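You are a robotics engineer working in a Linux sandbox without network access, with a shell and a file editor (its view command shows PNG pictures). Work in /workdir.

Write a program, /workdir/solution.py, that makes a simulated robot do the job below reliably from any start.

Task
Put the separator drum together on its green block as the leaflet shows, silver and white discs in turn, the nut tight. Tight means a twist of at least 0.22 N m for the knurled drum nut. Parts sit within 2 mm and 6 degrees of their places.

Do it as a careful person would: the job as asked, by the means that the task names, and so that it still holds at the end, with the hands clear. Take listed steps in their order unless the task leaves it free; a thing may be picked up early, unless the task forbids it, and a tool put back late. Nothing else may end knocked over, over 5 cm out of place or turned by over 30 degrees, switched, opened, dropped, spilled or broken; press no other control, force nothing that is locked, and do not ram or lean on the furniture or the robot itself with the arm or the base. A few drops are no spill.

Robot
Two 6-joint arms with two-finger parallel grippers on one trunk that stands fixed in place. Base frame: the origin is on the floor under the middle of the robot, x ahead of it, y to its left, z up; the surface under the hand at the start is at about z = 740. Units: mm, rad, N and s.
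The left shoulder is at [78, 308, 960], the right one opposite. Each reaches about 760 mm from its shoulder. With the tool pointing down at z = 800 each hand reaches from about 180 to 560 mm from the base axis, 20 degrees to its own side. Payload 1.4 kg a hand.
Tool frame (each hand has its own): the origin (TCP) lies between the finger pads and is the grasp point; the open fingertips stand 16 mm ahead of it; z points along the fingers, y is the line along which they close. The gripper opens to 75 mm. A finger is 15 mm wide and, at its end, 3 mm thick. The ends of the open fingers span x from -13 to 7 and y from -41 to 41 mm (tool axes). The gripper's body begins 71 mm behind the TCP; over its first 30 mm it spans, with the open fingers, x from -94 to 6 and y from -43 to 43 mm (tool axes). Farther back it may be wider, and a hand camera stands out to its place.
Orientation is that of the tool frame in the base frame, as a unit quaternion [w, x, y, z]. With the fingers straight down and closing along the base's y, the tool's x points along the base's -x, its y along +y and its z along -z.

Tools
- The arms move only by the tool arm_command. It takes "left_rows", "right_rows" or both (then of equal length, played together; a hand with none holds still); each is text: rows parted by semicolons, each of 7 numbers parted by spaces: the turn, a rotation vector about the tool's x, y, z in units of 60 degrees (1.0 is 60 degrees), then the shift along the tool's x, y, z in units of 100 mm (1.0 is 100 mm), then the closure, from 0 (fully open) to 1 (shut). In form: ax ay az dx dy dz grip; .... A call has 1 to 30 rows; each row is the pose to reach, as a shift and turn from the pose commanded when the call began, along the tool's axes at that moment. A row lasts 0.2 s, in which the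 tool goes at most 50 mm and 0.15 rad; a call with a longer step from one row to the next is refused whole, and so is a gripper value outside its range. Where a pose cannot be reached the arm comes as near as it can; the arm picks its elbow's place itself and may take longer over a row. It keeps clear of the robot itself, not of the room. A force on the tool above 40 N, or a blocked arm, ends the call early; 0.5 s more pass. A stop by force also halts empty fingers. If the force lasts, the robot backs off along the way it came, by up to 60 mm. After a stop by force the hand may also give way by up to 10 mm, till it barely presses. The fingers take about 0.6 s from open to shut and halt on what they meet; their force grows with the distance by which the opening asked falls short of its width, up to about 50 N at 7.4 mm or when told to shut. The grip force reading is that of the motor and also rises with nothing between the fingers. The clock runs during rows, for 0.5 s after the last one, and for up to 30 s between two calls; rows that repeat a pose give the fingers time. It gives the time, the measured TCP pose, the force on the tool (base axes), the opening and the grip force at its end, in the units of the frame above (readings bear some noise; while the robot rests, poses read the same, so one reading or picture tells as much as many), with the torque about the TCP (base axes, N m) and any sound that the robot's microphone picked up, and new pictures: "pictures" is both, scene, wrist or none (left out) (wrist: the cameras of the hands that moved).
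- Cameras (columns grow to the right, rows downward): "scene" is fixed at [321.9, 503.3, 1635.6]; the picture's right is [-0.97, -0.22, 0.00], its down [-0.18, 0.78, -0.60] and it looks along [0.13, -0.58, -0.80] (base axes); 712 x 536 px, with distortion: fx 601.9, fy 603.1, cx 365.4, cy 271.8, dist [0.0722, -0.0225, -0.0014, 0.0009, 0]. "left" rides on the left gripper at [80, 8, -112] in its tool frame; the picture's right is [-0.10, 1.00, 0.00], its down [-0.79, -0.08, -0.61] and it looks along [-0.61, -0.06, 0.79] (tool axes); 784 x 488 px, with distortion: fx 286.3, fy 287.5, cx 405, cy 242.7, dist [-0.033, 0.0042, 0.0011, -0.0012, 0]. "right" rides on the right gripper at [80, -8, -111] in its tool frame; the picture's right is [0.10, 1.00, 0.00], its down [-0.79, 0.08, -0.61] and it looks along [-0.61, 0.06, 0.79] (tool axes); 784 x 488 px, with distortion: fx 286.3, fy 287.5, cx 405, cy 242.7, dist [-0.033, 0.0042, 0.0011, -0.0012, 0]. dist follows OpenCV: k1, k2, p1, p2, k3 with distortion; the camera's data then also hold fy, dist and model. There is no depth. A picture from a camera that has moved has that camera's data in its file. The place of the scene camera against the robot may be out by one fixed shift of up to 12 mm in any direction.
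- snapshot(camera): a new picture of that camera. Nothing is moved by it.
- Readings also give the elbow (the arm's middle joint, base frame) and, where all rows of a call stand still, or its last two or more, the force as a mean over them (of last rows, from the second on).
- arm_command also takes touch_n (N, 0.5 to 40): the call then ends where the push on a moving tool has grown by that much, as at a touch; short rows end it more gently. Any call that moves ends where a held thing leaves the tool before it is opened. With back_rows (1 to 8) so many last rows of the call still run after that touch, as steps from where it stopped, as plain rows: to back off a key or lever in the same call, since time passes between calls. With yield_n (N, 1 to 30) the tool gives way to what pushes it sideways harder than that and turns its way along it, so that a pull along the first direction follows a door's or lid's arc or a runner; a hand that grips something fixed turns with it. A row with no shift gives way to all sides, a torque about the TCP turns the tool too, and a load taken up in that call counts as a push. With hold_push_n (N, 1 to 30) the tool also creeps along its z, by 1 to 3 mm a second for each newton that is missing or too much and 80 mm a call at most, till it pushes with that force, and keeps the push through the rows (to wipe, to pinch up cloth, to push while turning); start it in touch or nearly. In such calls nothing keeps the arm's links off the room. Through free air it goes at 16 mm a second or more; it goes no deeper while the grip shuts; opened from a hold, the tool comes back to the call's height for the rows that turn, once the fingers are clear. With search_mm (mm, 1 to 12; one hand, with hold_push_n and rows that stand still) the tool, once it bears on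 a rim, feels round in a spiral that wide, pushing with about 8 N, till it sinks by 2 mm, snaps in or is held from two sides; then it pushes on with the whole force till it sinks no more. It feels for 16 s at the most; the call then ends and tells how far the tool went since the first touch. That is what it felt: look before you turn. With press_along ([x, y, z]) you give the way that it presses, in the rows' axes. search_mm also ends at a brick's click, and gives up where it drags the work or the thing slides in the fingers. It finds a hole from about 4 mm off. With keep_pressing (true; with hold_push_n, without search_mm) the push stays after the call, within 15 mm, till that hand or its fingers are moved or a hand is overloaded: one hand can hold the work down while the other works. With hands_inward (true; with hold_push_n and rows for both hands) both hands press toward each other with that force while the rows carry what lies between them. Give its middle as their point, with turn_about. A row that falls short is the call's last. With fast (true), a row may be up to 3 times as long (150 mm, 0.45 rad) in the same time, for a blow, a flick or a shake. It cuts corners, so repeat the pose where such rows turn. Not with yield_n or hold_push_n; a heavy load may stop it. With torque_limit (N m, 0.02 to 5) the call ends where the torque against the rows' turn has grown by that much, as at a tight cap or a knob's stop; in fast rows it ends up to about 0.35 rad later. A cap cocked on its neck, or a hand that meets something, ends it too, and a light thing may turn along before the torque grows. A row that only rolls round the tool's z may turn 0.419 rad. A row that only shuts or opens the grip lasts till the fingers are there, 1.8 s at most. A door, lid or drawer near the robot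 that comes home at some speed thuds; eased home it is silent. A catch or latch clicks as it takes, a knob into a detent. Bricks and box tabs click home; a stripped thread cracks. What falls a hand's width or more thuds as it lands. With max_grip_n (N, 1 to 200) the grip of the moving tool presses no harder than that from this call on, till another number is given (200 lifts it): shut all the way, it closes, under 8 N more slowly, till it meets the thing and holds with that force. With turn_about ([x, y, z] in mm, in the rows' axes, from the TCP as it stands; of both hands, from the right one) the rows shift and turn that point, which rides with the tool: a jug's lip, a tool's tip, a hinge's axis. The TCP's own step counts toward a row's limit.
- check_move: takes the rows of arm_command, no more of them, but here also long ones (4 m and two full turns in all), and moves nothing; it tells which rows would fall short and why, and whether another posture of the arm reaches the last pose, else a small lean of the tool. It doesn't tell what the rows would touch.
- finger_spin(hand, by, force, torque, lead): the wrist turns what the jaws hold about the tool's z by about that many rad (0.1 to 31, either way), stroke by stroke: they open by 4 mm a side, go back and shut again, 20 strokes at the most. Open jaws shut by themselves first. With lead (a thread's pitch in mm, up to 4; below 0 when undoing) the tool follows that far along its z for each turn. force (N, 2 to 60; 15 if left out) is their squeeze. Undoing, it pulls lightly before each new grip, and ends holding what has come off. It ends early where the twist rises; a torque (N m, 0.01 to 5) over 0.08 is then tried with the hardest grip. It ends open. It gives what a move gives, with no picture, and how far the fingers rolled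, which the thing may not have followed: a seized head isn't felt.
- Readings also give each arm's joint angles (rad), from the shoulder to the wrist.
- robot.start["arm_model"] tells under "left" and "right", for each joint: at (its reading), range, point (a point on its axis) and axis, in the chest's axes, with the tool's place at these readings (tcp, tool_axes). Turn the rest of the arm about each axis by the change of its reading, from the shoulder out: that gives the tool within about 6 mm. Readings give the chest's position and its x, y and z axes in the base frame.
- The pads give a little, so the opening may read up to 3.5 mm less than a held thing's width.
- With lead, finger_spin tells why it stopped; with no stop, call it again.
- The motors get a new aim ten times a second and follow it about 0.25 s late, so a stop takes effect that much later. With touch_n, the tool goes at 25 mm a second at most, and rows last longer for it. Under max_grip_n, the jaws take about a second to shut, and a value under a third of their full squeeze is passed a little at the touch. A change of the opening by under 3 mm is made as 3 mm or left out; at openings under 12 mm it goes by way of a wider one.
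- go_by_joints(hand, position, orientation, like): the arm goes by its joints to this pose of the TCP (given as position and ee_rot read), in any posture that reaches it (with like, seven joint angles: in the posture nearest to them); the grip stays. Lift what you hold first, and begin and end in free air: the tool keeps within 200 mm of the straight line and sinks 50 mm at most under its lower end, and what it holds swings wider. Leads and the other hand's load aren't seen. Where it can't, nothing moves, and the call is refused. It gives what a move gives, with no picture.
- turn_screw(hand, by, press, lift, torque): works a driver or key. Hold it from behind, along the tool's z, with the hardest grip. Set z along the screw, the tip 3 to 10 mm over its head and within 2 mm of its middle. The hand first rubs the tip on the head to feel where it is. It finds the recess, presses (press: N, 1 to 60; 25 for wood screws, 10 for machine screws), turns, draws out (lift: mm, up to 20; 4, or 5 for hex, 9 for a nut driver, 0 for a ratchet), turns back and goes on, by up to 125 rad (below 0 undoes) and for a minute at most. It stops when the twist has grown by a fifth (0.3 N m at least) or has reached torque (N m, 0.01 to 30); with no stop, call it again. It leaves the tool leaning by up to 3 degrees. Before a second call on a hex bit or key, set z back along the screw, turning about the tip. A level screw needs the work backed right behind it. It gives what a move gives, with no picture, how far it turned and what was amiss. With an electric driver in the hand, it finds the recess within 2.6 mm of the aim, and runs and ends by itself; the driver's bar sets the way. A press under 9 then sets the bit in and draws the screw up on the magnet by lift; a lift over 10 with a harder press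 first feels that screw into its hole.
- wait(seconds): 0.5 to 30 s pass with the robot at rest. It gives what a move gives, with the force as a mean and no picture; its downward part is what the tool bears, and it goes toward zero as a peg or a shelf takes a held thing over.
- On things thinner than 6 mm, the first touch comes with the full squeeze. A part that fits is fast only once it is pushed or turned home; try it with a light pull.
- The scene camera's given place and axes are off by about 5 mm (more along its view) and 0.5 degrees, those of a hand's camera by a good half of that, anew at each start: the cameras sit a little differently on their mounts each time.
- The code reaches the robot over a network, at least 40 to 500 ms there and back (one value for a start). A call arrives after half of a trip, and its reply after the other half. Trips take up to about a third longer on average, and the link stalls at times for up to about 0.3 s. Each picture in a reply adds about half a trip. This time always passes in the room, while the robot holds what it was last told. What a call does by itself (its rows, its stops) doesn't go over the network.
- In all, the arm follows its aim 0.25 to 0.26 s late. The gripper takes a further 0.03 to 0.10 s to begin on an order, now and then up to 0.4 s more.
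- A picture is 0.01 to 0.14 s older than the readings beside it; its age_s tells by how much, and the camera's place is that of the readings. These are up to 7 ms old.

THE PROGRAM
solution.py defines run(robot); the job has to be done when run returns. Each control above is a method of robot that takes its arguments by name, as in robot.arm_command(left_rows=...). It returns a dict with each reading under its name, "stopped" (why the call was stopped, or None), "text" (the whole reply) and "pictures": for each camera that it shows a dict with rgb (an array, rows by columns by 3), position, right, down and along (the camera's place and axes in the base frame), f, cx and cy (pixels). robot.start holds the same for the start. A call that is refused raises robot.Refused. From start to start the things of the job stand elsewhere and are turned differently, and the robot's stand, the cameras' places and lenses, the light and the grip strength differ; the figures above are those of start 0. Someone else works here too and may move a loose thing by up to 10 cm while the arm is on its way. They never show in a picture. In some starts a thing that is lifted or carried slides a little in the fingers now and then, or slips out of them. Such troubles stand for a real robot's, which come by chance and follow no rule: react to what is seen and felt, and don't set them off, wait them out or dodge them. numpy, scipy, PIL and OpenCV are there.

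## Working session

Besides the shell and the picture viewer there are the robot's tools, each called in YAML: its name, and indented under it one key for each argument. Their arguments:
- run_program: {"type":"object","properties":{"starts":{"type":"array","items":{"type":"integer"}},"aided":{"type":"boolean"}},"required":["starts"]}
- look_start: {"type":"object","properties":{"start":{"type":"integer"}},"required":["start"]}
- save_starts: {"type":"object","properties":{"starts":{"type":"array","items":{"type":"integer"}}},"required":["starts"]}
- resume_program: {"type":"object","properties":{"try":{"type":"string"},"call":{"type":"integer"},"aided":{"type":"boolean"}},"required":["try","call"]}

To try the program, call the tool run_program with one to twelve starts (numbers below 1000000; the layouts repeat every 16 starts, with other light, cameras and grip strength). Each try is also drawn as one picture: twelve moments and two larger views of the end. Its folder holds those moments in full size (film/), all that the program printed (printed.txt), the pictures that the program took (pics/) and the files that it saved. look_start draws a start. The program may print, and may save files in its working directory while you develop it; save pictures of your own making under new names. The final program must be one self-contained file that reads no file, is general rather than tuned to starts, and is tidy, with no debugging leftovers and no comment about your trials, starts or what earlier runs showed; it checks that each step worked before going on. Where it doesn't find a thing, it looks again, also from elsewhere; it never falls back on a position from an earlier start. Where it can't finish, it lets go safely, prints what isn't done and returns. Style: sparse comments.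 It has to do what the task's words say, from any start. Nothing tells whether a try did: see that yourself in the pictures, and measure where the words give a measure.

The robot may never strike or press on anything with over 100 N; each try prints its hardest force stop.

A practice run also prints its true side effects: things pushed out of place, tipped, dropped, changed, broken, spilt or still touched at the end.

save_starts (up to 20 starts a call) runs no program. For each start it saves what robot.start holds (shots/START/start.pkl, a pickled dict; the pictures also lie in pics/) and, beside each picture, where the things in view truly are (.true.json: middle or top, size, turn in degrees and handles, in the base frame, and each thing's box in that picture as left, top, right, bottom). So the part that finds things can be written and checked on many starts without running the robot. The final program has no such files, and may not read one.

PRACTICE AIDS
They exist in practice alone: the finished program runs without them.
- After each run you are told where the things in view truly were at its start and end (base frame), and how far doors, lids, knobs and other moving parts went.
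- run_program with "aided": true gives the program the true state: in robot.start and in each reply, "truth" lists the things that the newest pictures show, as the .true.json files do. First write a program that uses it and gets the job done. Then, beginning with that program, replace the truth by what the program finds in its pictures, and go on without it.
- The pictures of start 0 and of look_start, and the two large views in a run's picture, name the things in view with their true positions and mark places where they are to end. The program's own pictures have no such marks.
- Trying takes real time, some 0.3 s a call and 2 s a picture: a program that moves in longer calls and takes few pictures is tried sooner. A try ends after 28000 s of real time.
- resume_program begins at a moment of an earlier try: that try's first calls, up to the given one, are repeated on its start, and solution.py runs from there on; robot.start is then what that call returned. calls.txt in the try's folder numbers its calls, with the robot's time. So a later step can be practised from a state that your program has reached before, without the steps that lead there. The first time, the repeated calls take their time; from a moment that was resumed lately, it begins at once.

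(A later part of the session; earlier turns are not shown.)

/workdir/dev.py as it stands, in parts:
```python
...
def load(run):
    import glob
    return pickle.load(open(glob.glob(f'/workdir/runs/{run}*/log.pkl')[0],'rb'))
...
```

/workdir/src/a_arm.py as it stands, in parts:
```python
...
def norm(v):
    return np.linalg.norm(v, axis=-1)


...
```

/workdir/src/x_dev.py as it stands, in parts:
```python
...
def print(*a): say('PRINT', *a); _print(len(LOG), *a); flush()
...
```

run_program:
  starts: [100,101,102,103,104,105,106,107,108,109,110,111]

```text
start 100: the program ran to its end; ended at 1110 s after 529 calls; force stops 0; side effects: none; picture: runs/040_start100/film.png
truly, at the start (base frame, mm): green drum block middle [537.0, -83.0, 752.0], turned 153.0 degrees; drum bottom middle [617.0, -224.0, 794.0], turned 176.0 degrees; rubber sealing ring middle [493.0, -360.0, 761.0], turned 0.0 degrees; disc holder middle [587.0, -360.0, 775.0], turned 0.0 degrees; silver disc middle [417.0, 163.0, 768.0], turned -2.0 degrees; white disc middle [414.0, 83.0, 768.0], turned -2.0 degrees; silver disc middle [493.0, 240.0, 768.0], turned -2.0 degrees; white disc middle [564.0, 158.0, 768.0], turned -2.0 degrees; silver disc middle [562.0, 78.0, 768.0], turned -2.0 degrees; white disc middle [488.0, 80.0, 768.0], turned -2.0 degrees; silver disc middle [420.0, 243.0, 768.0], turned -2.0 degrees; red dividing cone middle [491.0, 160.0, 773.0], turned -2.0 degrees; drum cover middle [461.0, -273.0, 779.0], turned 178.0 degrees; knurled drum nut middle [560.0, -307.0, 756.0], turned -175.0 degrees; peg board middle [491.0, 160.0, 760.0], turned -2.0 degrees; noodle machine crank middle [624.0, 644.0, 927.0], turned to 0.0 degrees (shut 0.0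, open 360.0)
truly, at the end (base frame, mm): green drum block middle [536.0, -83.0, 752.0], turned 151.0 degrees; drum bottom middle [536.0, -83.0, 800.0], turned 149.0 degrees; rubber sealing ring middle [535.0, -83.0, 772.0], turned 32.0 degrees; drum cover middle [536.0, -84.0, 803.0], turned -178.0 degrees; knurled drum nut middle [536.0, -83.0, 839.0], turned -176.0 degrees; white drying board middle [535.0, -300.0, 749.0], turned 0.0 degrees; peg board middle [491.0, 160.0, 760.0], turned -2.0 degrees; noodle machine crank middle [624.0, 644.0, 927.0], turned to 0.0 degrees (shut 0.0, open 360.0); noodle tray middle [610.0, 700.0, 852.0], turned 0.0 degrees
truly, parts that move: noodle machine crank turns from 0 (shut) to 360 (open) degrees: 0 at the start, 0 to 0 on the way, 0 at the end
The drum is together and its nut is tight.

start 101: the program ran to its end; ended at 1124 s after 530 calls; force stops 0; side effects: none; picture: runs/040_start101/film.png
truly, at the start (base frame, mm): green drum block middle [508.0, -23.0, 752.0], turned -86.0 degrees; drum bottom middle [529.0, -177.0, 794.0], turned 16.0 degrees; rubber sealing ring middle [444.0, -310.0, 761.0], turned 4.0 degrees; disc holder middle [434.0, -242.0, 775.0], turned -177.0 degrees; silver disc middle [406.0, 194.0, 768.0], turned 10.0 degrees; white disc middle [419.0, 116.0, 768.0], turned 10.0 degrees; silver disc middle [465.0, 286.0, 768.0], turned 10.0 degrees; white disc middle [551.0, 220.0, 768.0], turned 10.0 degrees; silver disc middle [565.0, 141.0, 768.0], turned 10.0 degrees; white disc middle [492.0, 128.0, 768.0], turned 10.0 degrees; silver disc middle [392.0, 273.0, 768.0], turned 10.0 degrees; red dividing cone middle [479.0, 207.0, 773.0], turned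 10.0 degrees; drum cover middle [445.0, -403.0, 769.0], turned -3.0 degrees; knurled drum nut middle [538.0, -267.0, 756.0], turned -149.0 degrees; white drying board middle [482.0, -247.0, 749.0], turned 4.0 degrees; peg board middle [479.0, 207.0, 760.0], turned 10.0 degrees
truly, at the end (base frame, mm): green drum block middle [508.0, -23.0, 752.0], turned -86.0 degrees; drum bottom middle [508.0, -23.0, 800.0], turned 2.0 degrees; rubber sealing ring middle [508.0, -23.0, 772.0], turned 35.0 degrees; drum cover middle [507.0, -23.0, 803.0], turned 31.0 degrees; knurled drum nut middle [508.0, -23.0, 839.0], turned -176.0 degrees; white drying board middle [482.0, -247.0, 749.0], turned 4.0 degrees; peg board middle [479.0, 207.0, 760.0], turned 10.0 degrees; noodle machine crank middle [574.0, 694.0, 927.0], turned to 0.0 degrees (shut 0.0, open 360.0)
truly, parts that move: noodle machine crank turns from 0 (shut) to 360 (open) degrees: 0 at the start, 0 to 0 on the way, 0 at the end
stopped in row 15 (right hand): the held thing left the tool; the commanded pose is now the measured one
The drum is together and its nut is tight.

start 102: the program ran to its end; ended at 1174 s after 511 calls; force stops 0; side effects: none; picture: runs/040_start102/film.png
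truly, at the start (base frame, mm): green drum block middle [497.0, -37.0, 752.0], turned -83.0 degrees; drum bottom middle [632.0, 15.0, 784.0], turned 92.0 degrees; rubber sealing ring middle [493.0, -310.0, 761.0], turned 0.0 degrees; disc holder middle [587.0, -310.0, 775.0], turned 0.0 degrees; silver disc middle [446.0, 222.0, 768.0], turned -4.0 degrees; white disc middle [441.0, 142.0, 768.0], turned -4.0 degrees; silver disc middle [525.0, 297.0, 768.0], turned -4.0 degrees; white disc middle [594.0, 212.0, 768.0], turned -4.0 degrees; silver disc middle [588.0, 132.0, 768.0], turned -4.0 degrees; white disc middle [514.0, 137.0, 768.0], turned -4.0 degrees; silver disc middle [451.0, 302.0, 768.0], turned -4.0 degrees; red dividing cone middle [520.0, 217.0, 773.0], turned -4.0 degrees; drum cover middle [489.0, -188.0, 779.0], turned 0.0 degrees; knurled drum nut middle [547.0, -248.0, 756.0], turned 0.0 degrees; white drying board middle [535.0, -250.0, 749.0], turned 0.0 degrees; peg board middle [520.0, 217.0, 760.0], turned -4.0 degrees
truly, at the end (base frame, mm): green drum block middle [497.0, -37.0, 752.0], turned -83.0 degrees; drum bottom middle [497.0, -37.0, 800.0], turned 94.0 degrees; rubber sealing ring middle [496.0, -38.0, 772.0], turned 33.0 degrees; drum cover middle [497.0, -37.0, 803.0], turned 4.0 degrees; knurled drum nut middle [497.0, -37.0, 839.0], turned -30.0 degrees; white drying board middle [535.0, -250.0, 749.0], turned 0.0 degrees; peg board middle [520.0, 217.0, 760.0], turned -4.0 degrees; noodle machine crank middle [624.0, 694.0, 927.0], turned to 0.0 degrees (shut 0.0, open 360.0)
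truly, parts that move: noodle machine crank turns from 0 (shut) to 360 (open) degrees: 0 at the start, 0 to 0 on the way, 0 at the end
The drum is together and its nut is tight.

start 103: the program ran to its end; ended at 1159 s after 489 calls; force stops 0; side effects: none; picture: runs/040_start103/film.png
truly, at the start (base frame, mm): green drum block middle [456.0, -82.0, 752.0], turned -92.0 degrees; drum bottom middle [537.0, -234.0, 794.0], turned 12.0 degrees; rubber sealing ring middle [443.0, -360.0, 761.0], turned 0.0 degrees; disc holder middle [537.0, -360.0, 775.0], turned 0.0 degrees; silver disc middle [385.0, 157.0, 768.0], turned 7.0 degrees; white disc middle [395.0, 78.0, 768.0], turned 7.0 degrees; silver disc middle [448.0, 246.0, 768.0], turned 7.0 degrees; white disc middle [531.0, 177.0, 768.0], turned 7.0 degrees; silver disc middle [542.0, 97.0, 768.0], turned 7.0 degrees; white disc middle [468.0, 88.0, 768.0], turned 7.0 degrees; silver disc middle [374.0, 237.0, 768.0], turned 7.0 degrees; red dividing cone middle [458.0, 167.0, 773.0], turned 7.0 degrees; drum cover middle [439.0, -238.0, 779.0], turned 0.0 degrees; knurled drum nut middle [497.0, -298.0, 756.0], turned 0.0 degrees; white drying board middle [485.0, -300.0, 749.0], turned 0.0 degrees; noodle machine crank middle [574.0, 644.0, 927.0], turned to 0.0 degrees (shut 0.0, open 360.0)
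truly, at the end (base frame, mm): green drum block middle [456.0, -82.0, 752.0], turned -92.0 degrees; drum bottom middle [456.0, -82.0, 800.0], turned -4.0 degrees; rubber sealing ring middle [457.0, -81.0, 772.0], turned 43.0 degrees; drum cover middle [456.0, -82.0, 803.0], turned 9.0 degrees; knurled drum nut middle [456.0, -82.0, 839.0], turned -20.0 degrees; white drying board middle [485.0, -300.0, 749.0], turned 0.0 degrees; peg board middle [458.0, 167.0, 760.0], turned 7.0 degrees
truly, parts that move: noodle machine crank turns from 0 (shut) to 360 (open) degrees: 0 at the start, 0 to 0 on the way, 0 at the end
The drum is together and its nut is tight.

start 104: the program ran to its end; ended at 1185 s after 555 calls; force stops 0; side effects: none; picture: runs/040_start104/film.png
truly, at the start (base frame, mm): green drum block middle [516.0, -34.0, 752.0], turned -36.0 degrees; drum bottom middle [537.0, -184.0, 794.0], turned 12.0 degrees; rubber sealing ring middle [443.0, -310.0, 761.0], turned 0.0 degrees; disc holder middle [537.0, -310.0, 775.0], turned 0.0 degrees; silver disc middle [363.0, 209.0, 768.0], turned 3.0 degrees; white disc middle [367.0, 129.0, 768.0], turned 3.0 degrees; silver disc middle [433.0, 293.0, 768.0], turned 3.0 degrees; white disc middle [511.0, 217.0, 768.0], turned 3.0 degrees; silver disc middle [515.0, 137.0, 768.0], turned 3.0 degrees; white disc middle [441.0, 133.0, 768.0], turned 3.0 degrees; silver disc middle [359.0, 289.0, 768.0], turned 3.0 degrees; red dividing cone middle [437.0, 213.0, 773.0], turned 3.0 degrees; drum cover middle [419.0, -214.0, 779.0], turned 75.0 degrees; knurled drum nut middle [497.0, -248.0, 756.0], turned 0.0 degrees; peg board middle [437.0, 213.0, 760.0], turned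 3.0 degrees; white drying board middle [485.0, -250.0, 749.0], turned 0.0 degrees
truly, at the end (base frame, mm): green drum block middle [516.0, -34.0, 752.0], turned -36.0 degrees; drum bottom middle [516.0, -34.0, 800.0], turned 52.0 degrees; rubber sealing ring middle [516.0, -34.0, 772.0], turned 40.0 degrees; drum cover middle [517.0, -34.0, 803.0], turned 83.0 degrees; knurled drum nut middle [516.0, -34.0, 839.0], turned 4.0 degrees; peg board middle [437.0, 213.0, 760.0], turned 3.0 degrees; white drying board middle [485.0, -250.0, 749.0], turned 0.0 degrees
truly, parts that move: noodle machine crank turns from 0 (shut) to 360 (open) degrees: 0 at the start, 0 to 0 on the way, 0 at the end
the block is not where it was
The drum is together and its nut is tight.

start 105: the program ran to its end; ended at 1089 s after 516 calls; force stops 0; side effects: none; picture: runs/040_start105/film.png
truly, at the start (base frame, mm): green drum block middle [464.0, -71.0, 752.0], turned -89.0 degrees; drum bottom middle [515.0, -204.0, 794.0], turned 105.0 degrees; rubber sealing ring middle [443.0, -360.0, 761.0], turned 0.0 degrees; disc holder middle [537.0, -360.0, 775.0], turned 0.0 degrees; silver disc middle [381.0, 156.0, 768.0], turned -2.0 degrees; white disc middle [378.0, 76.0, 768.0], turned -2.0 degrees; silver disc middle [458.0, 233.0, 768.0], turned -2.0 degrees; white disc middle [529.0, 151.0, 768.0], turned -2.0 degrees; silver disc middle [526.0, 71.0, 768.0], turned -2.0 degrees; white disc middle [452.0, 74.0, 768.0], turned -2.0 degrees; silver disc middle [384.0, 236.0, 768.0], turned -2.0 degrees; red dividing cone middle [455.0, 154.0, 773.0], turned -2.0 degrees; drum cover middle [402.0, -238.0, 779.0], turned -140.0 degrees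; knurled drum nut middle [497.0, -298.0, 756.0], turned 0.0 degrees; white drying board middle [485.0, -300.0, 749.0], turned 0.0 degrees; noodle machine crank middle [574.0, 644.0, 927.0], turned to 0.0 degrees (shut 0.0, open 360.0)
truly, at the end (base frame, mm): green drum block middle [464.0, -71.0, 752.0], turned -89.0 degrees; drum bottom middle [464.0, -71.0, 800.0], turned 89.0 degrees; rubber sealing ring middle [464.0, -71.0, 772.0], turned 42.0 degrees; drum cover middle [465.0, -71.0, 803.0], turned -125.0 degrees; knurled drum nut middle [464.0, -71.0, 839.0], turned 14.0 degrees; white drying board middle [485.0, -300.0, 749.0], turned 0.0 degrees; peg board middle [455.0, 154.0, 760.0], turned -2.0 degrees; noodle machine crank middle [574.0, 644.0, 927.0], turned to 0.0 degrees (shut 0.0, open 360.0); noodle tray middle [560.0, 700.0, 852.0], turned 0.0 degrees
truly, parts that move: noodle machine crank turns from 0 (shut) to 360 (open) degrees: 0 at the start, 0 to 0 on the way, 0 at the end
The drum is together and its nut is tight.

start 106: the program ran to its end; ended at 1132 s after 514 calls; force stops 0; side effects: none; picture: runs/040_start106/film.png
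truly, at the start (base frame, mm): green drum block middle [502.0, 73.0, 752.0], turned -86.0 degrees; drum bottom middle [529.0, -55.0, 794.0], turned -120.0 degrees; rubber sealing ring middle [443.0, -210.0, 761.0], turned 0.0 degrees; disc holder middle [537.0, -210.0, 775.0], turned 0.0 degrees; silver disc middle [408.0, 298.0, 768.0], turned -9.0 degrees; white disc middle [396.0, 219.0, 768.0], turned -9.0 degrees; silver disc middle [493.0, 366.0, 768.0], turned -9.0 degrees; white disc middle [554.0, 276.0, 768.0], turned -9.0 degrees; silver disc middle [542.0, 197.0, 768.0], turned -9.0 degrees; white disc middle [469.0, 208.0, 768.0], turned -9.0 degrees; silver disc middle [420.0, 377.0, 768.0], turned -9.0 degrees; red dividing cone middle [481.0, 287.0, 773.0], turned -9.0 degrees; drum cover middle [445.0, -304.0, 774.0], turned 71.0 degrees; knurled drum nut middle [497.0, -148.0, 756.0], turned 0.0 degrees; peg board middle [481.0, 287.0, 760.0], turned -9.0 degrees; white drying board middle [485.0, -150.0, 749.0], turned 0.0 degrees
truly, at the end (base frame, mm): green drum block middle [502.0, 73.0, 752.0], turned -86.0 degrees; drum bottom middle [502.0, 73.0, 800.0], turned -88.0 degrees; rubber sealing ring middle [503.0, 73.0, 772.0], turned 26.0 degrees; drum cover middle [502.0, 74.0, 803.0], turned 99.0 degrees; knurled drum nut middle [502.0, 73.0, 839.0], turned -30.0 degrees; peg board middle [481.0, 287.0, 760.0], turned -9.0 degrees; white drying board middle [485.0, -150.0, 749.0], turned 0.0 degrees
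the drum bottom is not where it was
The drum is together and its nut is tight.

start 107: the program ran to its end; ended at 1315 s after 521 calls; force stops 0; side effects: none; picture: runs/040_start107/film.png
truly, at the start (base frame, mm): green drum block middle [511.0, -120.0, 752.0], turned 149.0 degrees; drum bottom middle [544.0, -256.0, 794.0], turned -65.0 degrees; rubber sealing ring middle [443.0, -410.0, 761.0], turned 0.0 degrees; disc holder middle [537.0, -410.0, 775.0], turned 0.0 degrees; silver disc middle [400.0, 135.0, 768.0], turned -8.0 degrees; white disc middle [389.0, 56.0, 768.0], turned -8.0 degrees; silver disc middle [484.0, 204.0, 768.0], turned -8.0 degrees; white disc middle [547.0, 115.0, 768.0], turned -8.0 degrees; silver disc middle [536.0, 35.0, 768.0], turned -8.0 degrees; white disc middle [462.0, 46.0, 768.0], turned -8.0 degrees; silver disc middle [411.0, 214.0, 768.0], turned -8.0 degrees; red dividing cone middle [473.0, 125.0, 773.0], turned -8.0 degrees; drum cover middle [358.0, -296.0, 774.0], turned 7.0 degrees; knurled drum nut middle [529.0, -342.0, 756.0], turned 148.0 degrees; white drying board middle [485.0, -350.0, 749.0], turned 0.0 degrees; noodle machine crank middle [574.0, 594.0, 927.0], turned to 0.0 degrees (shut 0.0, open 360.0)
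truly, at the end (base frame, mm): green drum block middle [511.0, -120.0, 752.0], turned 149.0 degrees; drum bottom middle [511.0, -120.0, 800.0], turned -33.0 degrees; rubber sealing ring middle [511.0, -119.0, 772.0], turned 43.0 degrees; drum cover middle [511.0, -120.0, 803.0], turned 25.0 degrees; knurled drum nut middle [511.0, -120.0, 839.0], turned 129.0 degrees; white drying board middle [485.0, -350.0, 749.0], turned 0.0 degrees; noodle machine crank middle [574.0, 594.0, 927.0], turned to 0.0 degrees (shut 0.0, open 360.0); peg board middle [474.0, 125.0, 760.0], turned -8.0 degrees
truly, parts that move: noodle machine crank turns from 0 (shut) to 360 (open) degrees: 0 at the start, 0 to 0 on the way, 0 at the end
stopped in row 7 (right hand): the held thing left the tool; the commanded pose is now the measured one
the drum nut is not in the fingers
The drum is together and its nut is tight.

start 108: the program ran to its end; ended at 1126 s after 478 calls; force stops 0; side effects: none; picture: runs/040_start108/film.png
truly, at the start (base frame, mm): green drum block middle [512.0, -9.0, 752.0], turned -93.0 degrees; drum bottom middle [535.0, -170.0, 794.0], turned 14.0 degrees; rubber sealing ring middle [446.0, -300.0, 761.0], turned 2.0 degrees; disc holder middle [540.0, -296.0, 775.0], turned 2.0 degrees; silver disc middle [367.0, 244.0, 768.0], turned -18.0 degrees; white disc middle [343.0, 168.0, 768.0], turned -18.0 degrees; silver disc middle [462.0, 297.0, 768.0], turned -18.0 degrees; white disc middle [508.0, 198.0, 768.0], turned -18.0 degrees; silver disc middle [483.0, 122.0, 768.0], turned -18.0 degrees; white disc middle [413.0, 145.0, 768.0], turned -18.0 degrees; silver disc middle [392.0, 320.0, 768.0], turned -18.0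 degrees; red dividing cone middle [438.0, 221.0, 773.0], turned -18.0 degrees; drum cover middle [420.0, -199.0, 779.0], turned -7.0 degrees; knurled drum nut middle [498.0, -236.0, 756.0], turned 2.0 degrees; peg board middle [438.0, 221.0, 760.0], turned -18.0 degrees; noodle machine crank middle [574.0, 694.0, 927.0], turned to 0.0 degrees (shut 0.0, open 360.0)
truly, at the end (base frame, mm): green drum block middle [512.0, -9.0, 752.0], turned -93.0 degrees; drum bottom middle [512.0, -9.0, 800.0], turned -5.0 degrees; rubber sealing ring middle [513.0, -9.0, 772.0], turned 42.0 degrees; drum cover middle [513.0, -9.0, 803.0], turned 7.0 degrees; knurled drum nut middle [512.0, -9.0, 839.0], turned 4.0 degrees; peg board middle [438.0, 221.0, 760.0], turned -18.0 degrees; white drying board middle [486.0, -238.0, 749.0], turned 2.0 degrees; noodle machine crank middle [574.0, 694.0, 927.0], turned to 0.0 degrees (shut 0.0, open 360.0); noodle tray middle [560.0, 750.0, 852.0], turned 0.0 degrees
truly, parts that move: noodle machine crank turns from 0 (shut) to 360 (open) degrees: 0 at the start, 0 to 0 on the way, 0 at the end
stopped in row 8 (right hand): the held thing left the tool; the commanded pose is now the measured one
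the drum nut is not in the fingers
The drum is together and its nut is tight.

start 109: the program ran to its end; ended at 1152 s after 486 calls; force stops 0; side effects: none; picture: runs/040_start109/film.png
truly, at the start (base frame, mm): green drum block middle [433.0, -105.0, 752.0], turned -180.0 degrees; drum bottom middle [570.0, -289.0, 794.0], turned -87.0 degrees; rubber sealing ring middle [443.0, -360.0, 761.0], turned 0.0 degrees; disc holder middle [537.0, -360.0, 775.0], turned 0.0 degrees; silver disc middle [372.0, 189.0, 768.0], turned -17.0 degrees; white disc middle [349.0, 112.0, 768.0], turned -17.0 degrees; silver disc middle [465.0, 244.0, 768.0], turned -17.0 degrees; white disc middle [514.0, 147.0, 768.0], turned -17.0 degrees; silver disc middle [491.0, 70.0, 768.0], turned -17.0 degrees; white disc middle [420.0, 91.0, 768.0], turned -17.0 degrees; silver disc middle [394.0, 265.0, 768.0], turned -17.0 degrees; red dividing cone middle [443.0, 168.0, 773.0], turned -17.0 degrees; drum cover middle [559.0, -121.0, 769.0], turned 29.0 degrees; knurled drum nut middle [428.0, -249.0, 756.0], turned -7.0 degrees; white drying board middle [485.0, -300.0, 749.0], turned 0.0 degrees; noodle machine crank middle [574.0, 644.0, 927.0], turned to 0.0 degrees (shut 0.0, open 360.0)
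truly, at the end (base frame, mm): green drum block middle [433.0, -105.0, 752.0], turned -180.0 degrees; drum bottom middle [433.0, -105.0, 800.0], turned -92.0 degrees; rubber sealing ring middle [433.0, -106.0, 772.0], turned 34.0 degrees; drum cover middle [434.0, -105.0, 803.0], turned 24.0 degrees; knurled drum nut middle [433.0, -105.0, 839.0], turned -36.0 degrees; white drying board middle [485.0, -300.0, 749.0], turned 0.0 degrees; peg board middle [443.0, 168.0, 760.0], turned -17.0 degrees; noodle machine crank middle [574.0, 644.0, 927.0], turned to 0.0 degrees (shut 0.0, open 360.0)
truly, parts that move: noodle machine crank turns from 0 (shut) to 360 (open) degrees: 0 at the start, 0 to 0 on the way, 0 at the end
The drum is together and its nut is tight.

start 110: the program ran to its end; ended at 1301 s after 495 calls; force stops 0; side effects: none; picture: runs/040_start110/film.png
truly, at the start (base frame, mm): green drum block middle [473.0, -72.0, 752.0], turned -9.0 degrees; drum bottom middle [596.0, -142.0, 784.0], turned -179.0 degrees; rubber sealing ring middle [493.0, -360.0, 761.0], turned 0.0 degrees; disc holder middle [587.0, -360.0, 775.0], turned 0.0 degrees; silver disc middle [419.0, 148.0, 768.0], turned 17.0 degrees; white disc middle [441.0, 72.0, 768.0], turned 17.0 degrees; silver disc middle [467.0, 246.0, 768.0], turned 17.0 degrees; white disc middle [560.0, 190.0, 768.0], turned 17.0 degrees; silver disc middle [583.0, 114.0, 768.0], turned 17.0 degrees; white disc middle [512.0, 93.0, 768.0], turned 17.0 degrees; silver disc middle [396.0, 225.0, 768.0], turned 17.0 degrees; red dividing cone middle [490.0, 169.0, 773.0], turned 17.0 degrees; drum cover middle [416.0, -275.0, 775.0], turned 62.0 degrees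; knurled drum nut middle [517.0, -279.0, 756.0], turned -122.0 degrees; white drying board middle [535.0, -300.0, 749.0], turned 0.0 degrees; noodle machine crank middle [624.0, 644.0, 927.0], turned to 0.0 degrees (shut 0.0, open 360.0)
truly, at the end (base frame, mm): green drum block middle [473.0, -72.0, 752.0], turned -9.0 degrees; drum bottom middle [473.0, -72.0, 800.0], turned 169.0 degrees; rubber sealing ring middle [472.0, -72.0, 772.0], turned 37.0 degrees; drum cover middle [473.0, -72.0, 803.0], turned 120.0 degrees; knurled drum nut middle [473.0, -72.0, 839.0], turned -111.0 degrees; white drying board middle [535.0, -300.0, 749.0], turned 0.0 degrees; peg board middle [490.0, 170.0, 760.0], turned 16.0 degrees; noodle machine crank middle [624.0, 644.0, 927.0], turned to 0.0 degrees (shut 0.0, open 360.0); noodle tray middle [610.0, 700.0, 852.0], turned 0.0 degrees
truly, parts that move: noodle machine crank turns from 0 (shut) to 360 (open) degrees: 0 at the start, 0 to 0 on the way, 0 at the end
The drum is together and its nut is tight.

start 111: the program ran to its end; ended at 1155 s after 545 calls; force stops 0; side effects: none; picture: runs/040_start111/film.png
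truly, at the start (base frame, mm): green drum block middle [507.0, -32.0, 752.0], turned 173.0 degrees; drum bottom middle [537.0, -184.0, 794.0], turned 12.0 degrees; rubber sealing ring middle [443.0, -310.0, 761.0], turned 0.0 degrees; disc holder middle [537.0, -310.0, 775.0], turned 0.0 degrees; silver disc middle [420.0, 176.0, 768.0], turned -4.0 degrees; white disc middle [414.0, 96.0, 768.0], turned -4.0 degrees; silver disc middle [500.0, 250.0, 768.0], turned -4.0 degrees; white disc middle [568.0, 164.0, 768.0], turned -4.0 degrees; silver disc middle [562.0, 85.0, 768.0], turned -4.0 degrees; white disc middle [488.0, 90.0, 768.0], turned -4.0 degrees; silver disc middle [426.0, 255.0, 768.0], turned -4.0 degrees; red dividing cone middle [494.0, 170.0, 773.0], turned -4.0 degrees; drum cover middle [388.0, -189.0, 779.0], turned -93.0 degrees; knurled drum nut middle [497.0, -248.0, 756.0], turned 0.0 degrees; white drying board middle [485.0, -250.0, 749.0], turned 0.0 degrees; noodle machine crank middle [574.0, 694.0, 927.0], turned to 0.0 degrees (shut 0.0, open 360.0)
truly, at the end (base frame, mm): green drum block middle [507.0, -32.0, 752.0], turned 173.0 degrees; drum bottom middle [507.0, -32.0, 800.0], turned -9.0 degrees; rubber sealing ring middle [507.0, -33.0, 772.0], turned 41.0 degrees; drum cover middle [507.0, -33.0, 803.0], turned -85.0 degrees; knurled drum nut middle [507.0, -32.0, 839.0], turned 9.0 degrees; white drying board middle [485.0, -250.0, 749.0], turned 0.0 degrees; peg board middle [494.0, 170.0, 760.0], turned -4.0 degrees; noodle machine crank middle [574.0, 694.0, 927.0], turned to 0.0 degrees (shut 0.0, open 360.0)
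truly, parts that move: noodle machine crank turns from 0 (shut) to 360 (open) degrees: 0 at the start, 0 to 0 on the way, 0 at the end
the block is not where it was
The drum is together and its nut is tight.
```

```bash
cd /workdir; ls runs/040_start100; ls runs/040_start100/film | head -20; ls runs/040_start100/pics | wc -l; ls runs/040_start100/pics | tail -5; tail -5 runs/040_start100/calls.txt | cut -c1-300; cat runs/040_start101/printed.txt
```

```text
calls.txt
film
film.png
pics
printed.txt
solution.py
00_0s.png
01_38s.png
02_76s.png
03_125s.png
04_178s.png
05_254s.png
06_363s.png
07_506s.png
08_661s.png
09_822s.png
10_966s.png
11_1110s.png
270
553_right.png
563_right.json
563_right.png
586_right.json
586_right.png
525 1101.9 s arm_command
526 1103.2 s arm_command
527 1105.2 s arm_command
528 1106.0 s arm_command
529 1110.4 s arm_command
stopped in row 15 (right hand): the held thing left the tool; the commanded pose is now the measured one
The drum is together and its nut is tight.
```

View /workdir/runs/040_start107/film.png

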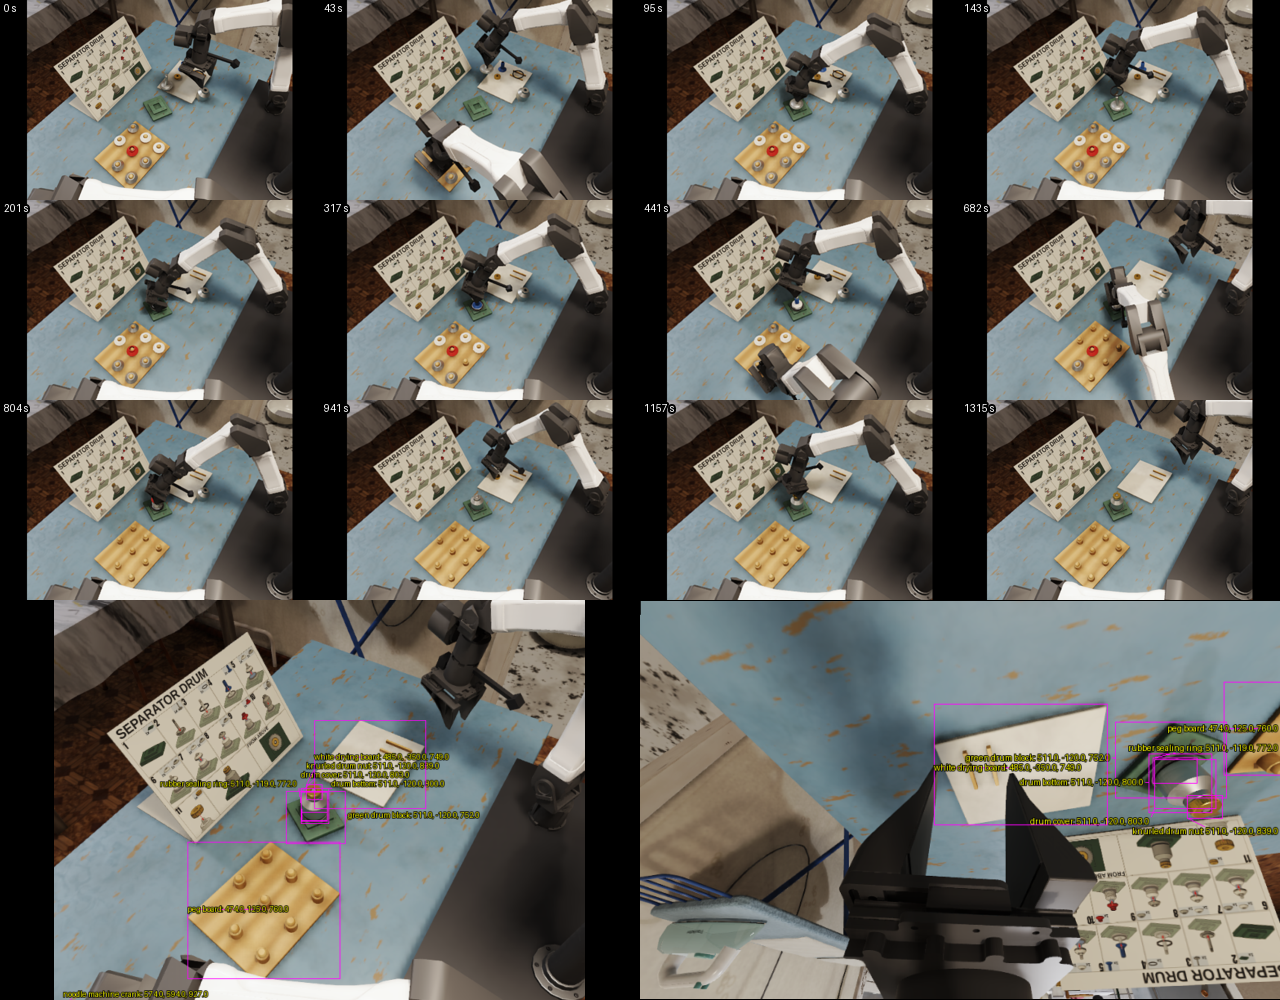

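```bash
cd /workdir && cat runs/040_start100/pics/563_right.json | head -c 900; echo; ls runs/040_start100/pics | head -8; cat chk2.py; grep -n -v "arm_command$" runs/040_start101/calls.txt runs/040_start107/calls.txt runs/040_start108/calls.txt | head -20
```

```text
{"position": [503.5, -207.3, 917.4], "right": [-0.9594, 0.282, -0.004], "down": [0.1281, 0.448, 0.8848], "along": [0.2514, 0.8484, -0.4659], "f": 286.3, "cx": 405.0, "cy": 242.7, "fy": 287.5, "dist": [-0.033, 0.0042, 0.0011, -0.0012, 0], "model": "radial", "age_s": 0.051}
000_left.json
000_left.png
000_right.json
000_right.png
000_scene.json
000_scene.png
002_right.json
002_right.png
# chk2.py RUN : the last true place of every part seen on the drum
import pickle,glob,sys,numpy as np
for d in sorted(glob.glob(f'/workdir/runs/{sys.argv[1]}_start*'),key=lambda s:int(s.split('start')[-1])):
    L,S=pickle.load(open(d+'/log.pkl','rb')); seen={}; blk=None
    for l in L:
        T=l[2].get('truth') or []
        blk=next((t for t in T if 'block' in t['name']),blk)
        for t in T:
            if blk and ('disc' in t['name'] or 'cone' in t['name']) and np.hypot(*(np.array(t['centre'])-blk['centre'])[:2])<3 and t['foot_top_z'][0]<806 and l[2]['left_opening']>60 and l[2]['right_opening']>60:
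                seen[int(round(t['foot_top_z'][0]))]=t['name'][0].upper()
    print(d.split('start')[-1],' '.join(v+str(k-700) for k,v in sorted(seen.items())))
runs/040_start101/calls.txt:496:496 1028.1 s go_by_joints
runs/040_start107/calls.txt:406:406 918.2 s go_by_joints
runs/040_start108/calls.txt:368:368 768.6 s go_by_joints
```

```bash
cd /workdir && cat > order.py <<'EOF'
# order.py RUN : which start place each lifted disc came from (true colours from the start list), + sheet of the stack
import json,glob,sys,numpy as np,cv2,os
RUN=sys.argv[1]
TR=json.load(open(f'truth_{RUN}.json'))
CAM={'left':([80,8,-112],[[-0.10,1,0],[-0.79,-0.08,-0.61],[-0.61,-0.06,0.79]]),'right':([80,-8,-111],[[0.10,1,0],[-0.79,0.08,-0.61],[-0.61,0.06,0.79]])}
rows=[]
for s,tr in TR.items():
    d=f'runs/{RUN}_start{s}'; blk=np.array(tr['block']); discs=np.array(tr['discs']); col='SWSWSWS'+'R'
    seq=[];shots=[];pend=None;last=None
    for f in sorted(glob.glob(d+'/pics/*.json')):
        side=f.split('_')[-1][:-5]
        if side=='scene': continue
        j=json.load(open(f)); A=np.array([j['right'],j['down'],j['along']]).T; R=A@np.array(CAM[side][1]); tcp=np.array(j['position'])-R@CAM[side][0]
        g=np.linalg.norm(discs-tcp[:2],axis=1)
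        if g.min()<28 and tcp[2]<800:
            if last is not None and (not shots or shots[-1] is not last) and len(shots)<len(seq)+1: shots.append(last)
            pend=g.argmin()
        if np.linalg.norm(tcp[:2]-blk)<45:
            if pend is not None: seq.append(pend); pend=None
            last=(f,j)
    print(s,''.join(col[i] for i in seq),[int(i) for i in seq])
    tiles=[]
    for f,j in shots[1:8]:
        im=cv2.imread(f[:-5]+'.png'); A=np.array([j['right'],j['down'],j['along']]); c=A@(np.r_[blk,795]-j['position']); u,v=j['cx']+j['f']*c[0]/c[2],j['cy']+j['f']*c[1]/c[2]
        tiles.append(cv2.getRectSubPix(im,(120,120),(float(u),float(v))))
    tiles+=[np.zeros((120,120,3),np.uint8)]*(7-len(tiles))
    r=np.hstack(tiles); cv2.putText(r,s,(2,14),0,0.5,(0,255,255),1); rows.append(r)
n=(len(rows)+1)//2; rows+=[0*rows[0]]*(2*n-len(rows))
cv2.imwrite('v/a.png',np.hstack([np.vstack(rows[:n]),np.full((120*n,10,3),255,np.uint8),np.vstack(rows[n:])]))
EOF
cat > truth_040.json <<'EOF'
{"100":{"block":[537,-83],"discs":[[417,163],[414,83],[493,240],[564,158],[562,78],[488,80],[420,243],[491,160]]},
"101":{"block":[508,-23],"discs":[[406,194],[419,116],[465,286],[551,220],[565,141],[492,128],[392,273],[479,207]]},
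"102":{"block":[497,-37],"discs":[[446,222],[441,142],[525,297],[594,212],[588,132],[514,137],[451,302],[520,217]]},
"103":{"block":[456,-82],"discs":[[385,157],[395,78],[448,246],[531,177],[542,97],[468,88],[374,237],[458,167]]},
"104":{"block":[516,-34],"discs":[[363,209],[367,129],[433,293],[511,217],[515,137],[441,133],[359,289],[437,213]]},
"105":{"block":[464,-71],"discs":[[381,156],[378,76],[458,233],[529,151],[526,71],[452,74],[384,236],[455,154]]},
"106":{"block":[502,73],"discs":[[408,298],[396,219],[493,366],[554,276],[542,197],[469,208],[420,377],[481,287]]},
"107":{"block":[511,-120],"discs":[[400,135],[389,56],[484,204],[547,115],[536,35],[462,46],[411,214],[473,125]]},
"108":{"block":[512,-9],"discs":[[367,244],[343,168],[462,297],[508,198],[483,122],[413,145],[392,320],[438,221]]},
"109":{"block":[433,-105],"discs":[[372,189],[349,112],[465,244],[514,147],[491,70],[420,91],[394,265],[443,168]]},
"110":{"block":[473,-72],"discs":[[419,148],[441,72],[467,246],[560,190],[583,114],[512,93],[396,225],[490,169]]},
"111":{"block":[507,-32],"discs":[[420,176],[414,96],[500,250],[568,164],[562,85],[488,90],[426,255],[494,170]]}}
EOF
timeout 300 python3 order.py 040
```

```text
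100 SWSWSWSR [6, 1, 0, 5, 2, 3, 4, 7]
101 SWSWSWSR [6, 1, 0, 5, 2, 3, 4, 7]
102 SWSWSWSR [6, 1, 0, 5, 2, 3, 4, 7]
103 SWSWSWSR [6, 1, 0, 5, 2, 3, 4, 7]
104 SWSWSWSR [6, 1, 0, 3, 2, 5, 4, 7]
105 SWSWSWSR [6, 1, 0, 5, 2, 3, 4, 7]
106 SWSWSWSR [0, 1, 6, 5, 2, 3, 4, 7]
107 SWSWSWSR [0, 1, 6, 5, 4, 3, 2, 7]
108 SWSWSWSR [0, 1, 6, 5, 2, 3, 4, 7]
109 SWSWSWSR [0, 1, 6, 5, 2, 3, 4, 7]
110 SWSWSWSR [6, 1, 0, 3, 2, 5, 4, 7]
111 SWSWSWSR [6, 1, 0, 5, 2, 3, 4, 7]
```

View /workdir/v/a.png

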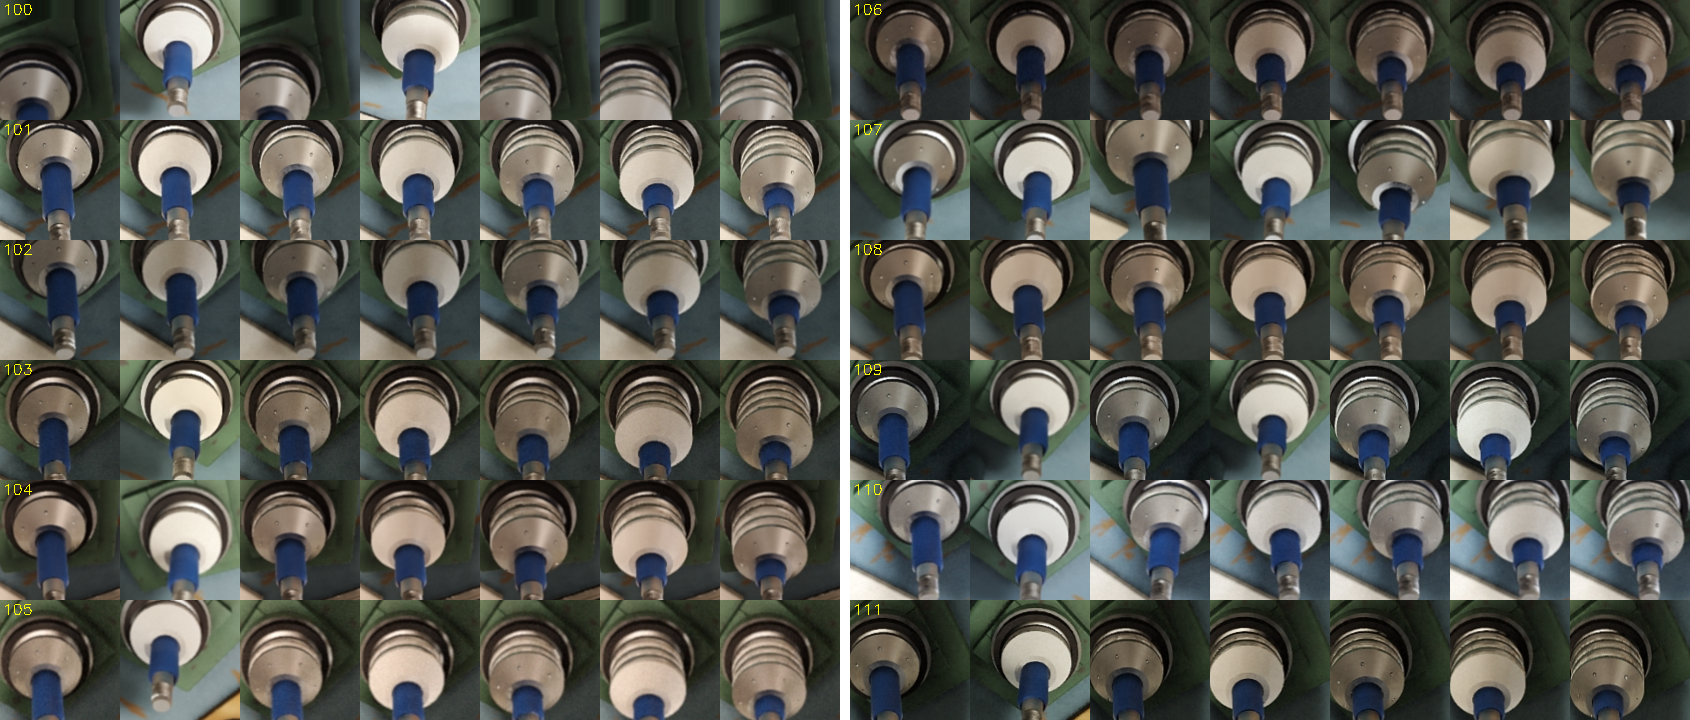

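```bash
cd /workdir && sed -n 485,530p runs/040_start101/calls.txt | tr '\n' ';'; echo; ls runs/040_start101/pics/*.png | tail -22 | xargs -n1 basename | tr '\n' ' '; echo; sed -n 398,440p runs/040_start107/calls.txt | tr '\n' ';'; echo;  ls runs/040_start107/pics/*.png | tail -42 | xargs -n1 basename | tr '\n' ' '
```

```text
485 987.7 s arm_command;486 992.4 s arm_command;487 996.2 s arm_command;488 1000.6 s arm_command;489 1004.6 s arm_command;490 1008.8 s arm_command;491 1012.6 s arm_command;492 1017.1 s arm_command;493 1020.9 s arm_command;494 1021.7 s arm_command;495 1027.3 s arm_command;496 1028.1 s go_by_joints;497 1030.0 s arm_command;498 1031.6 s arm_command;499 1036.0 s arm_command;500 1036.9 s arm_command;501 1042.4 s arm_command;502 1048.3 s arm_command;503 1049.1 s arm_command;504 1055.4 s arm_command;505 1056.8 s arm_command;506 1058.2 s arm_command;507 1063.5 s arm_command;508 1064.3 s arm_command;509 1066.8 s arm_command;510 1069.6 s arm_command;511 1074.0 s arm_command;512 1078.0 s arm_command;513 1079.4 s arm_command;514 1080.8 s arm_command;515 1083.6 s arm_command;516 1086.9 s arm_command;517 1089.3 s arm_command;518 1092.2 s arm_command;519 1095.0 s arm_command;520 1097.9 s arm_command;521 1100.7 s arm_command;522 1103.7 s arm_command;523 1106.8 s arm_command;524 1109.8 s arm_command;525 1113.0 s arm_command;526 1114.0 s arm_command;527 1115.5 s arm_command;528 1117.5 s arm_command;529 1118.3 s arm_command;530 1123.8 s arm_command;
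440_right.png 445_right.png 447_right.png 449_right.png 451_right.png 455_right.png 464_right.png 468_right.png 475_right.png 479_right.png 484_left.png 490_right.png 501_right.png 511_right.png 521_right.png 531_right.png 540_right.png 550_right.png 556_right.png 559_left.png 565_right.png 587_right.png 
398 900.9 s arm_command;399 903.6 s arm_command;400 904.8 s arm_command;401 907.4 s arm_command;402 909.9 s arm_command;403 912.7 s arm_command;404 913.9 s arm_command;405 917.1 s arm_command;406 918.2 s go_by_joints;407 920.1 s arm_command;408 921.9 s arm_command;409 923.7 s arm_command;410 926.7 s arm_command;411 927.8 s arm_command;412 930.5 s arm_command;413 932.3 s arm_command;414 935.6 s arm_command;415 936.8 s arm_command;416 939.4 s arm_command;417 940.6 s arm_command;418 943.3 s arm_command;419 945.9 s arm_command;420 948.6 s arm_command;421 949.7 s arm_command;422 952.7 s arm_command;423 953.9 s arm_command;424 960.2 s arm_command;425 961.4 s arm_command;426 963.9 s arm_command;427 965.0 s arm_command;428 967.4 s arm_command;429 969.3 s arm_command;430 970.6 s arm_command;431 972.3 s arm_command;432 974.5 s arm_command;433 975.8 s arm_command;434 977.9 s arm_command;435 979.6 s arm_command;436 983.6 s arm_command;437 984.7 s arm_command;438 990.2 s arm_command;439 992.0 s arm_command;440 993.7 s arm_command;
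368_left.png 371_left.png 373_left.png 379_left.png 385_right.png 387_right.png 391_right.png 393_right.png 395_right.png 398_right.png 400_right.png 408_right.png 415_right.png 419_right.png 421_right.png 426_right.png 428_right.png 430_right.png 434_right.png 438_right.png 446_right.png 451_right.png 453_right.png 457_right.png 464_right.png 468_right.png 470_right.png 475_right.png 477_right.png 479_right.png 481_right.png 487_right.png 491_right.png 497_left.png 502_right.png 514_right.png 524_right.png 533_right.png 543_right.png 552_right.png 562_right.png 580_right.png 
```

```bash
cd /workdir && cat > sheet.py <<'EOF'
# sheet.py DIR from to [cols] : half-size sheet of the pictures
import glob,sys,cv2,numpy as np,os
d,a,b=sys.argv[1],int(sys.argv[2]),int(sys.argv[3]); c=int(sys.argv[4]) if len(sys.argv)>4 else 4
T=[]
for f in sorted(glob.glob(f'runs/{d}/pics/*.png')):
    n=int(os.path.basename(f).split('_')[0])
    if a<=n<=b:
        im=cv2.resize(cv2.imread(f),(392,244),interpolation=cv2.INTER_AREA); cv2.putText(im,os.path.basename(f)[:-4],(3,14),0,0.5,(0,255,255),1); T.append(im)
T+=[0*T[0]]*(-len(T)%c)
cv2.imwrite(sys.argv[5] if len(sys.argv)>5 else 'v/a.png',np.vstack([np.hstack(T[i:i+c]) for i in range(0,len(T),c)]))
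EOF
python3 sheet.py 040_start107 419 487 4 v/a.png; ls runs/040_start108/pics/*.png | tail -32 | xargs -n1 basename | tr '\n' ' '; sed -n 360,375p runs/040_start108/calls.txt | tr '\n' ';'
```

```text
369_left.png 375_left.png 381_right.png 383_right.png 387_right.png 389_right.png 391_right.png 396_right.png 398_right.png 406_right.png 410_right.png 412_right.png 417_right.png 424_right.png 428_right.png 430_right.png 434_right.png 436_right.png 439_right.png 441_right.png 446_right.png 450_right.png 455_left.png 461_right.png 473_right.png 482_right.png 492_right.png 502_right.png 511_right.png 521_right.png 524_right.png 535_right.png 360 752.5 s arm_command;361 755.0 s arm_command;362 756.0 s arm_command;363 758.2 s arm_command;364 760.4 s arm_command;365 763.0 s arm_command;366 764.0 s arm_command;367 767.6 s arm_command;368 768.6 s go_by_joints;369 770.4 s arm_command;370 772.0 s arm_command;371 773.6 s arm_command;372 776.4 s arm_command;373 777.3 s arm_command;374 780.0 s arm_command;375 781.5 s arm_command;
```

View /workdir/v/a.png

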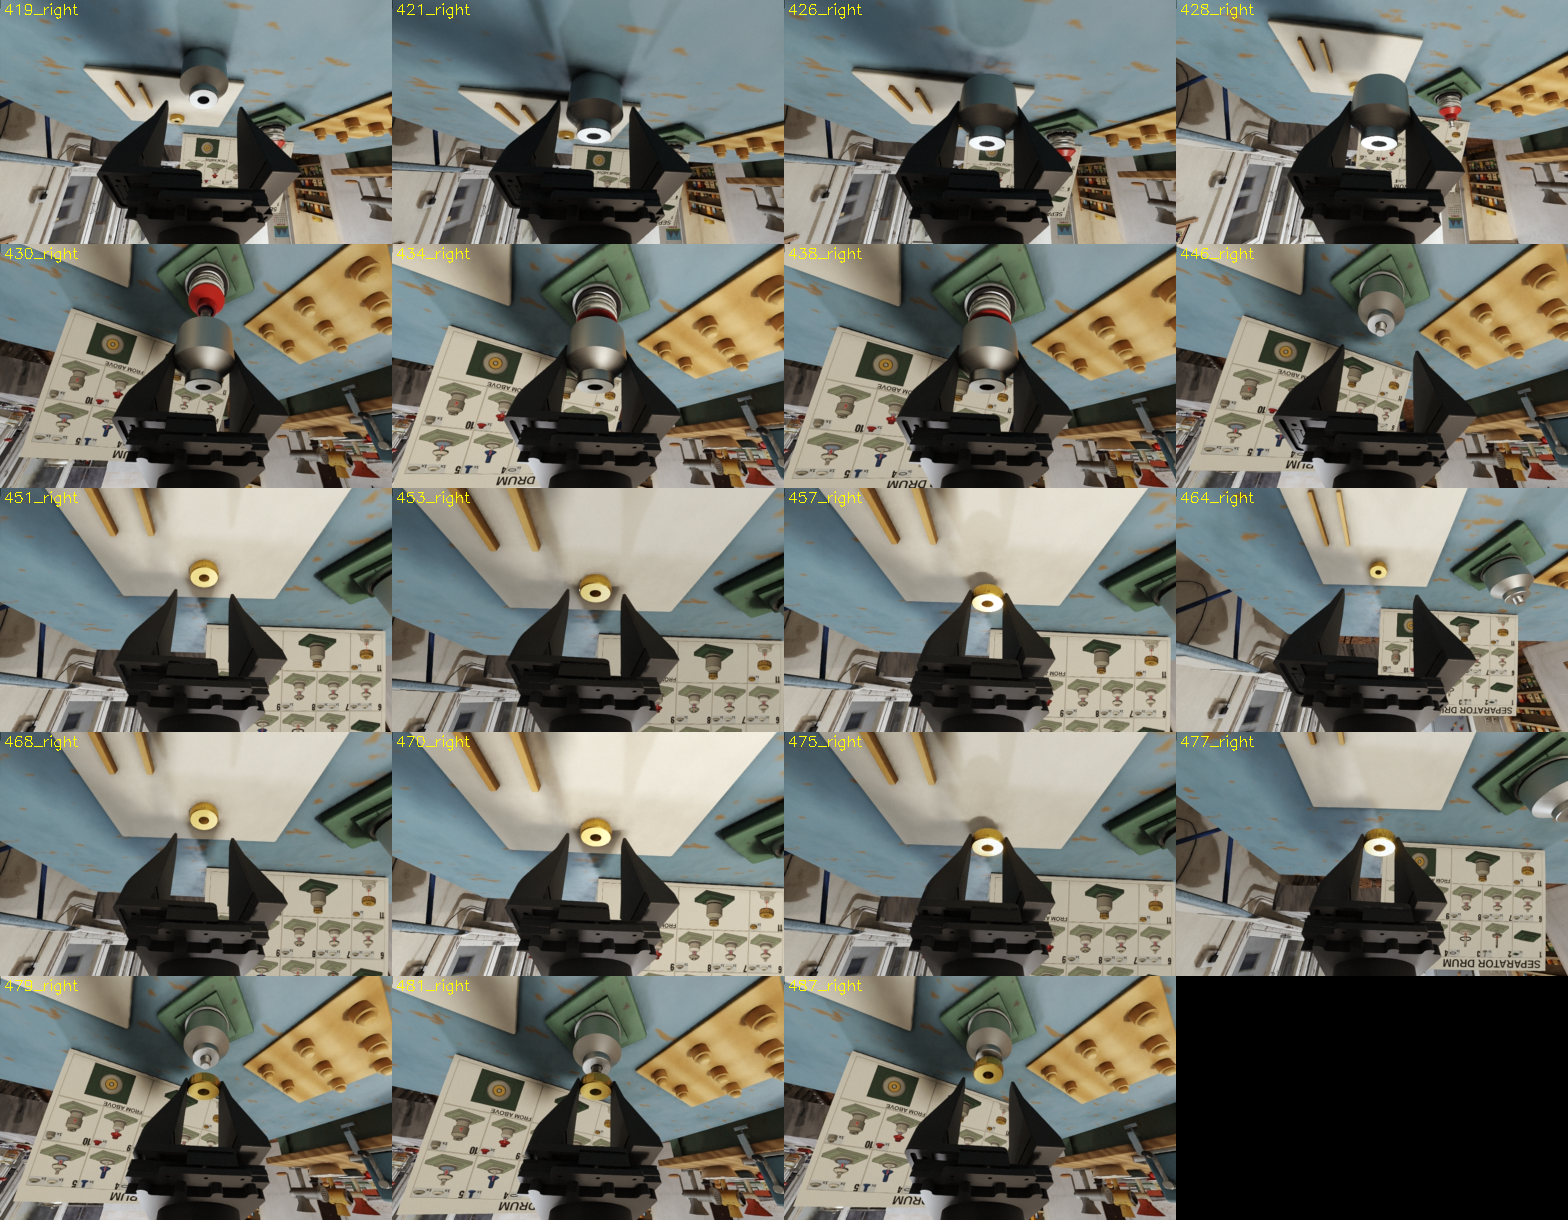

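```bash
cd /workdir && python3 sheet.py 040_start108 412 439 4 v/b.png; python3 sheet.py 040_start101 521 590 4 v/c.png; python3 -c "
import cv2,numpy as np
cv2.imwrite('v/a.png',np.vstack([cv2.imread('v/b.png'),cv2.imread('v/c.png')]))"
```

```text
(no output)
```

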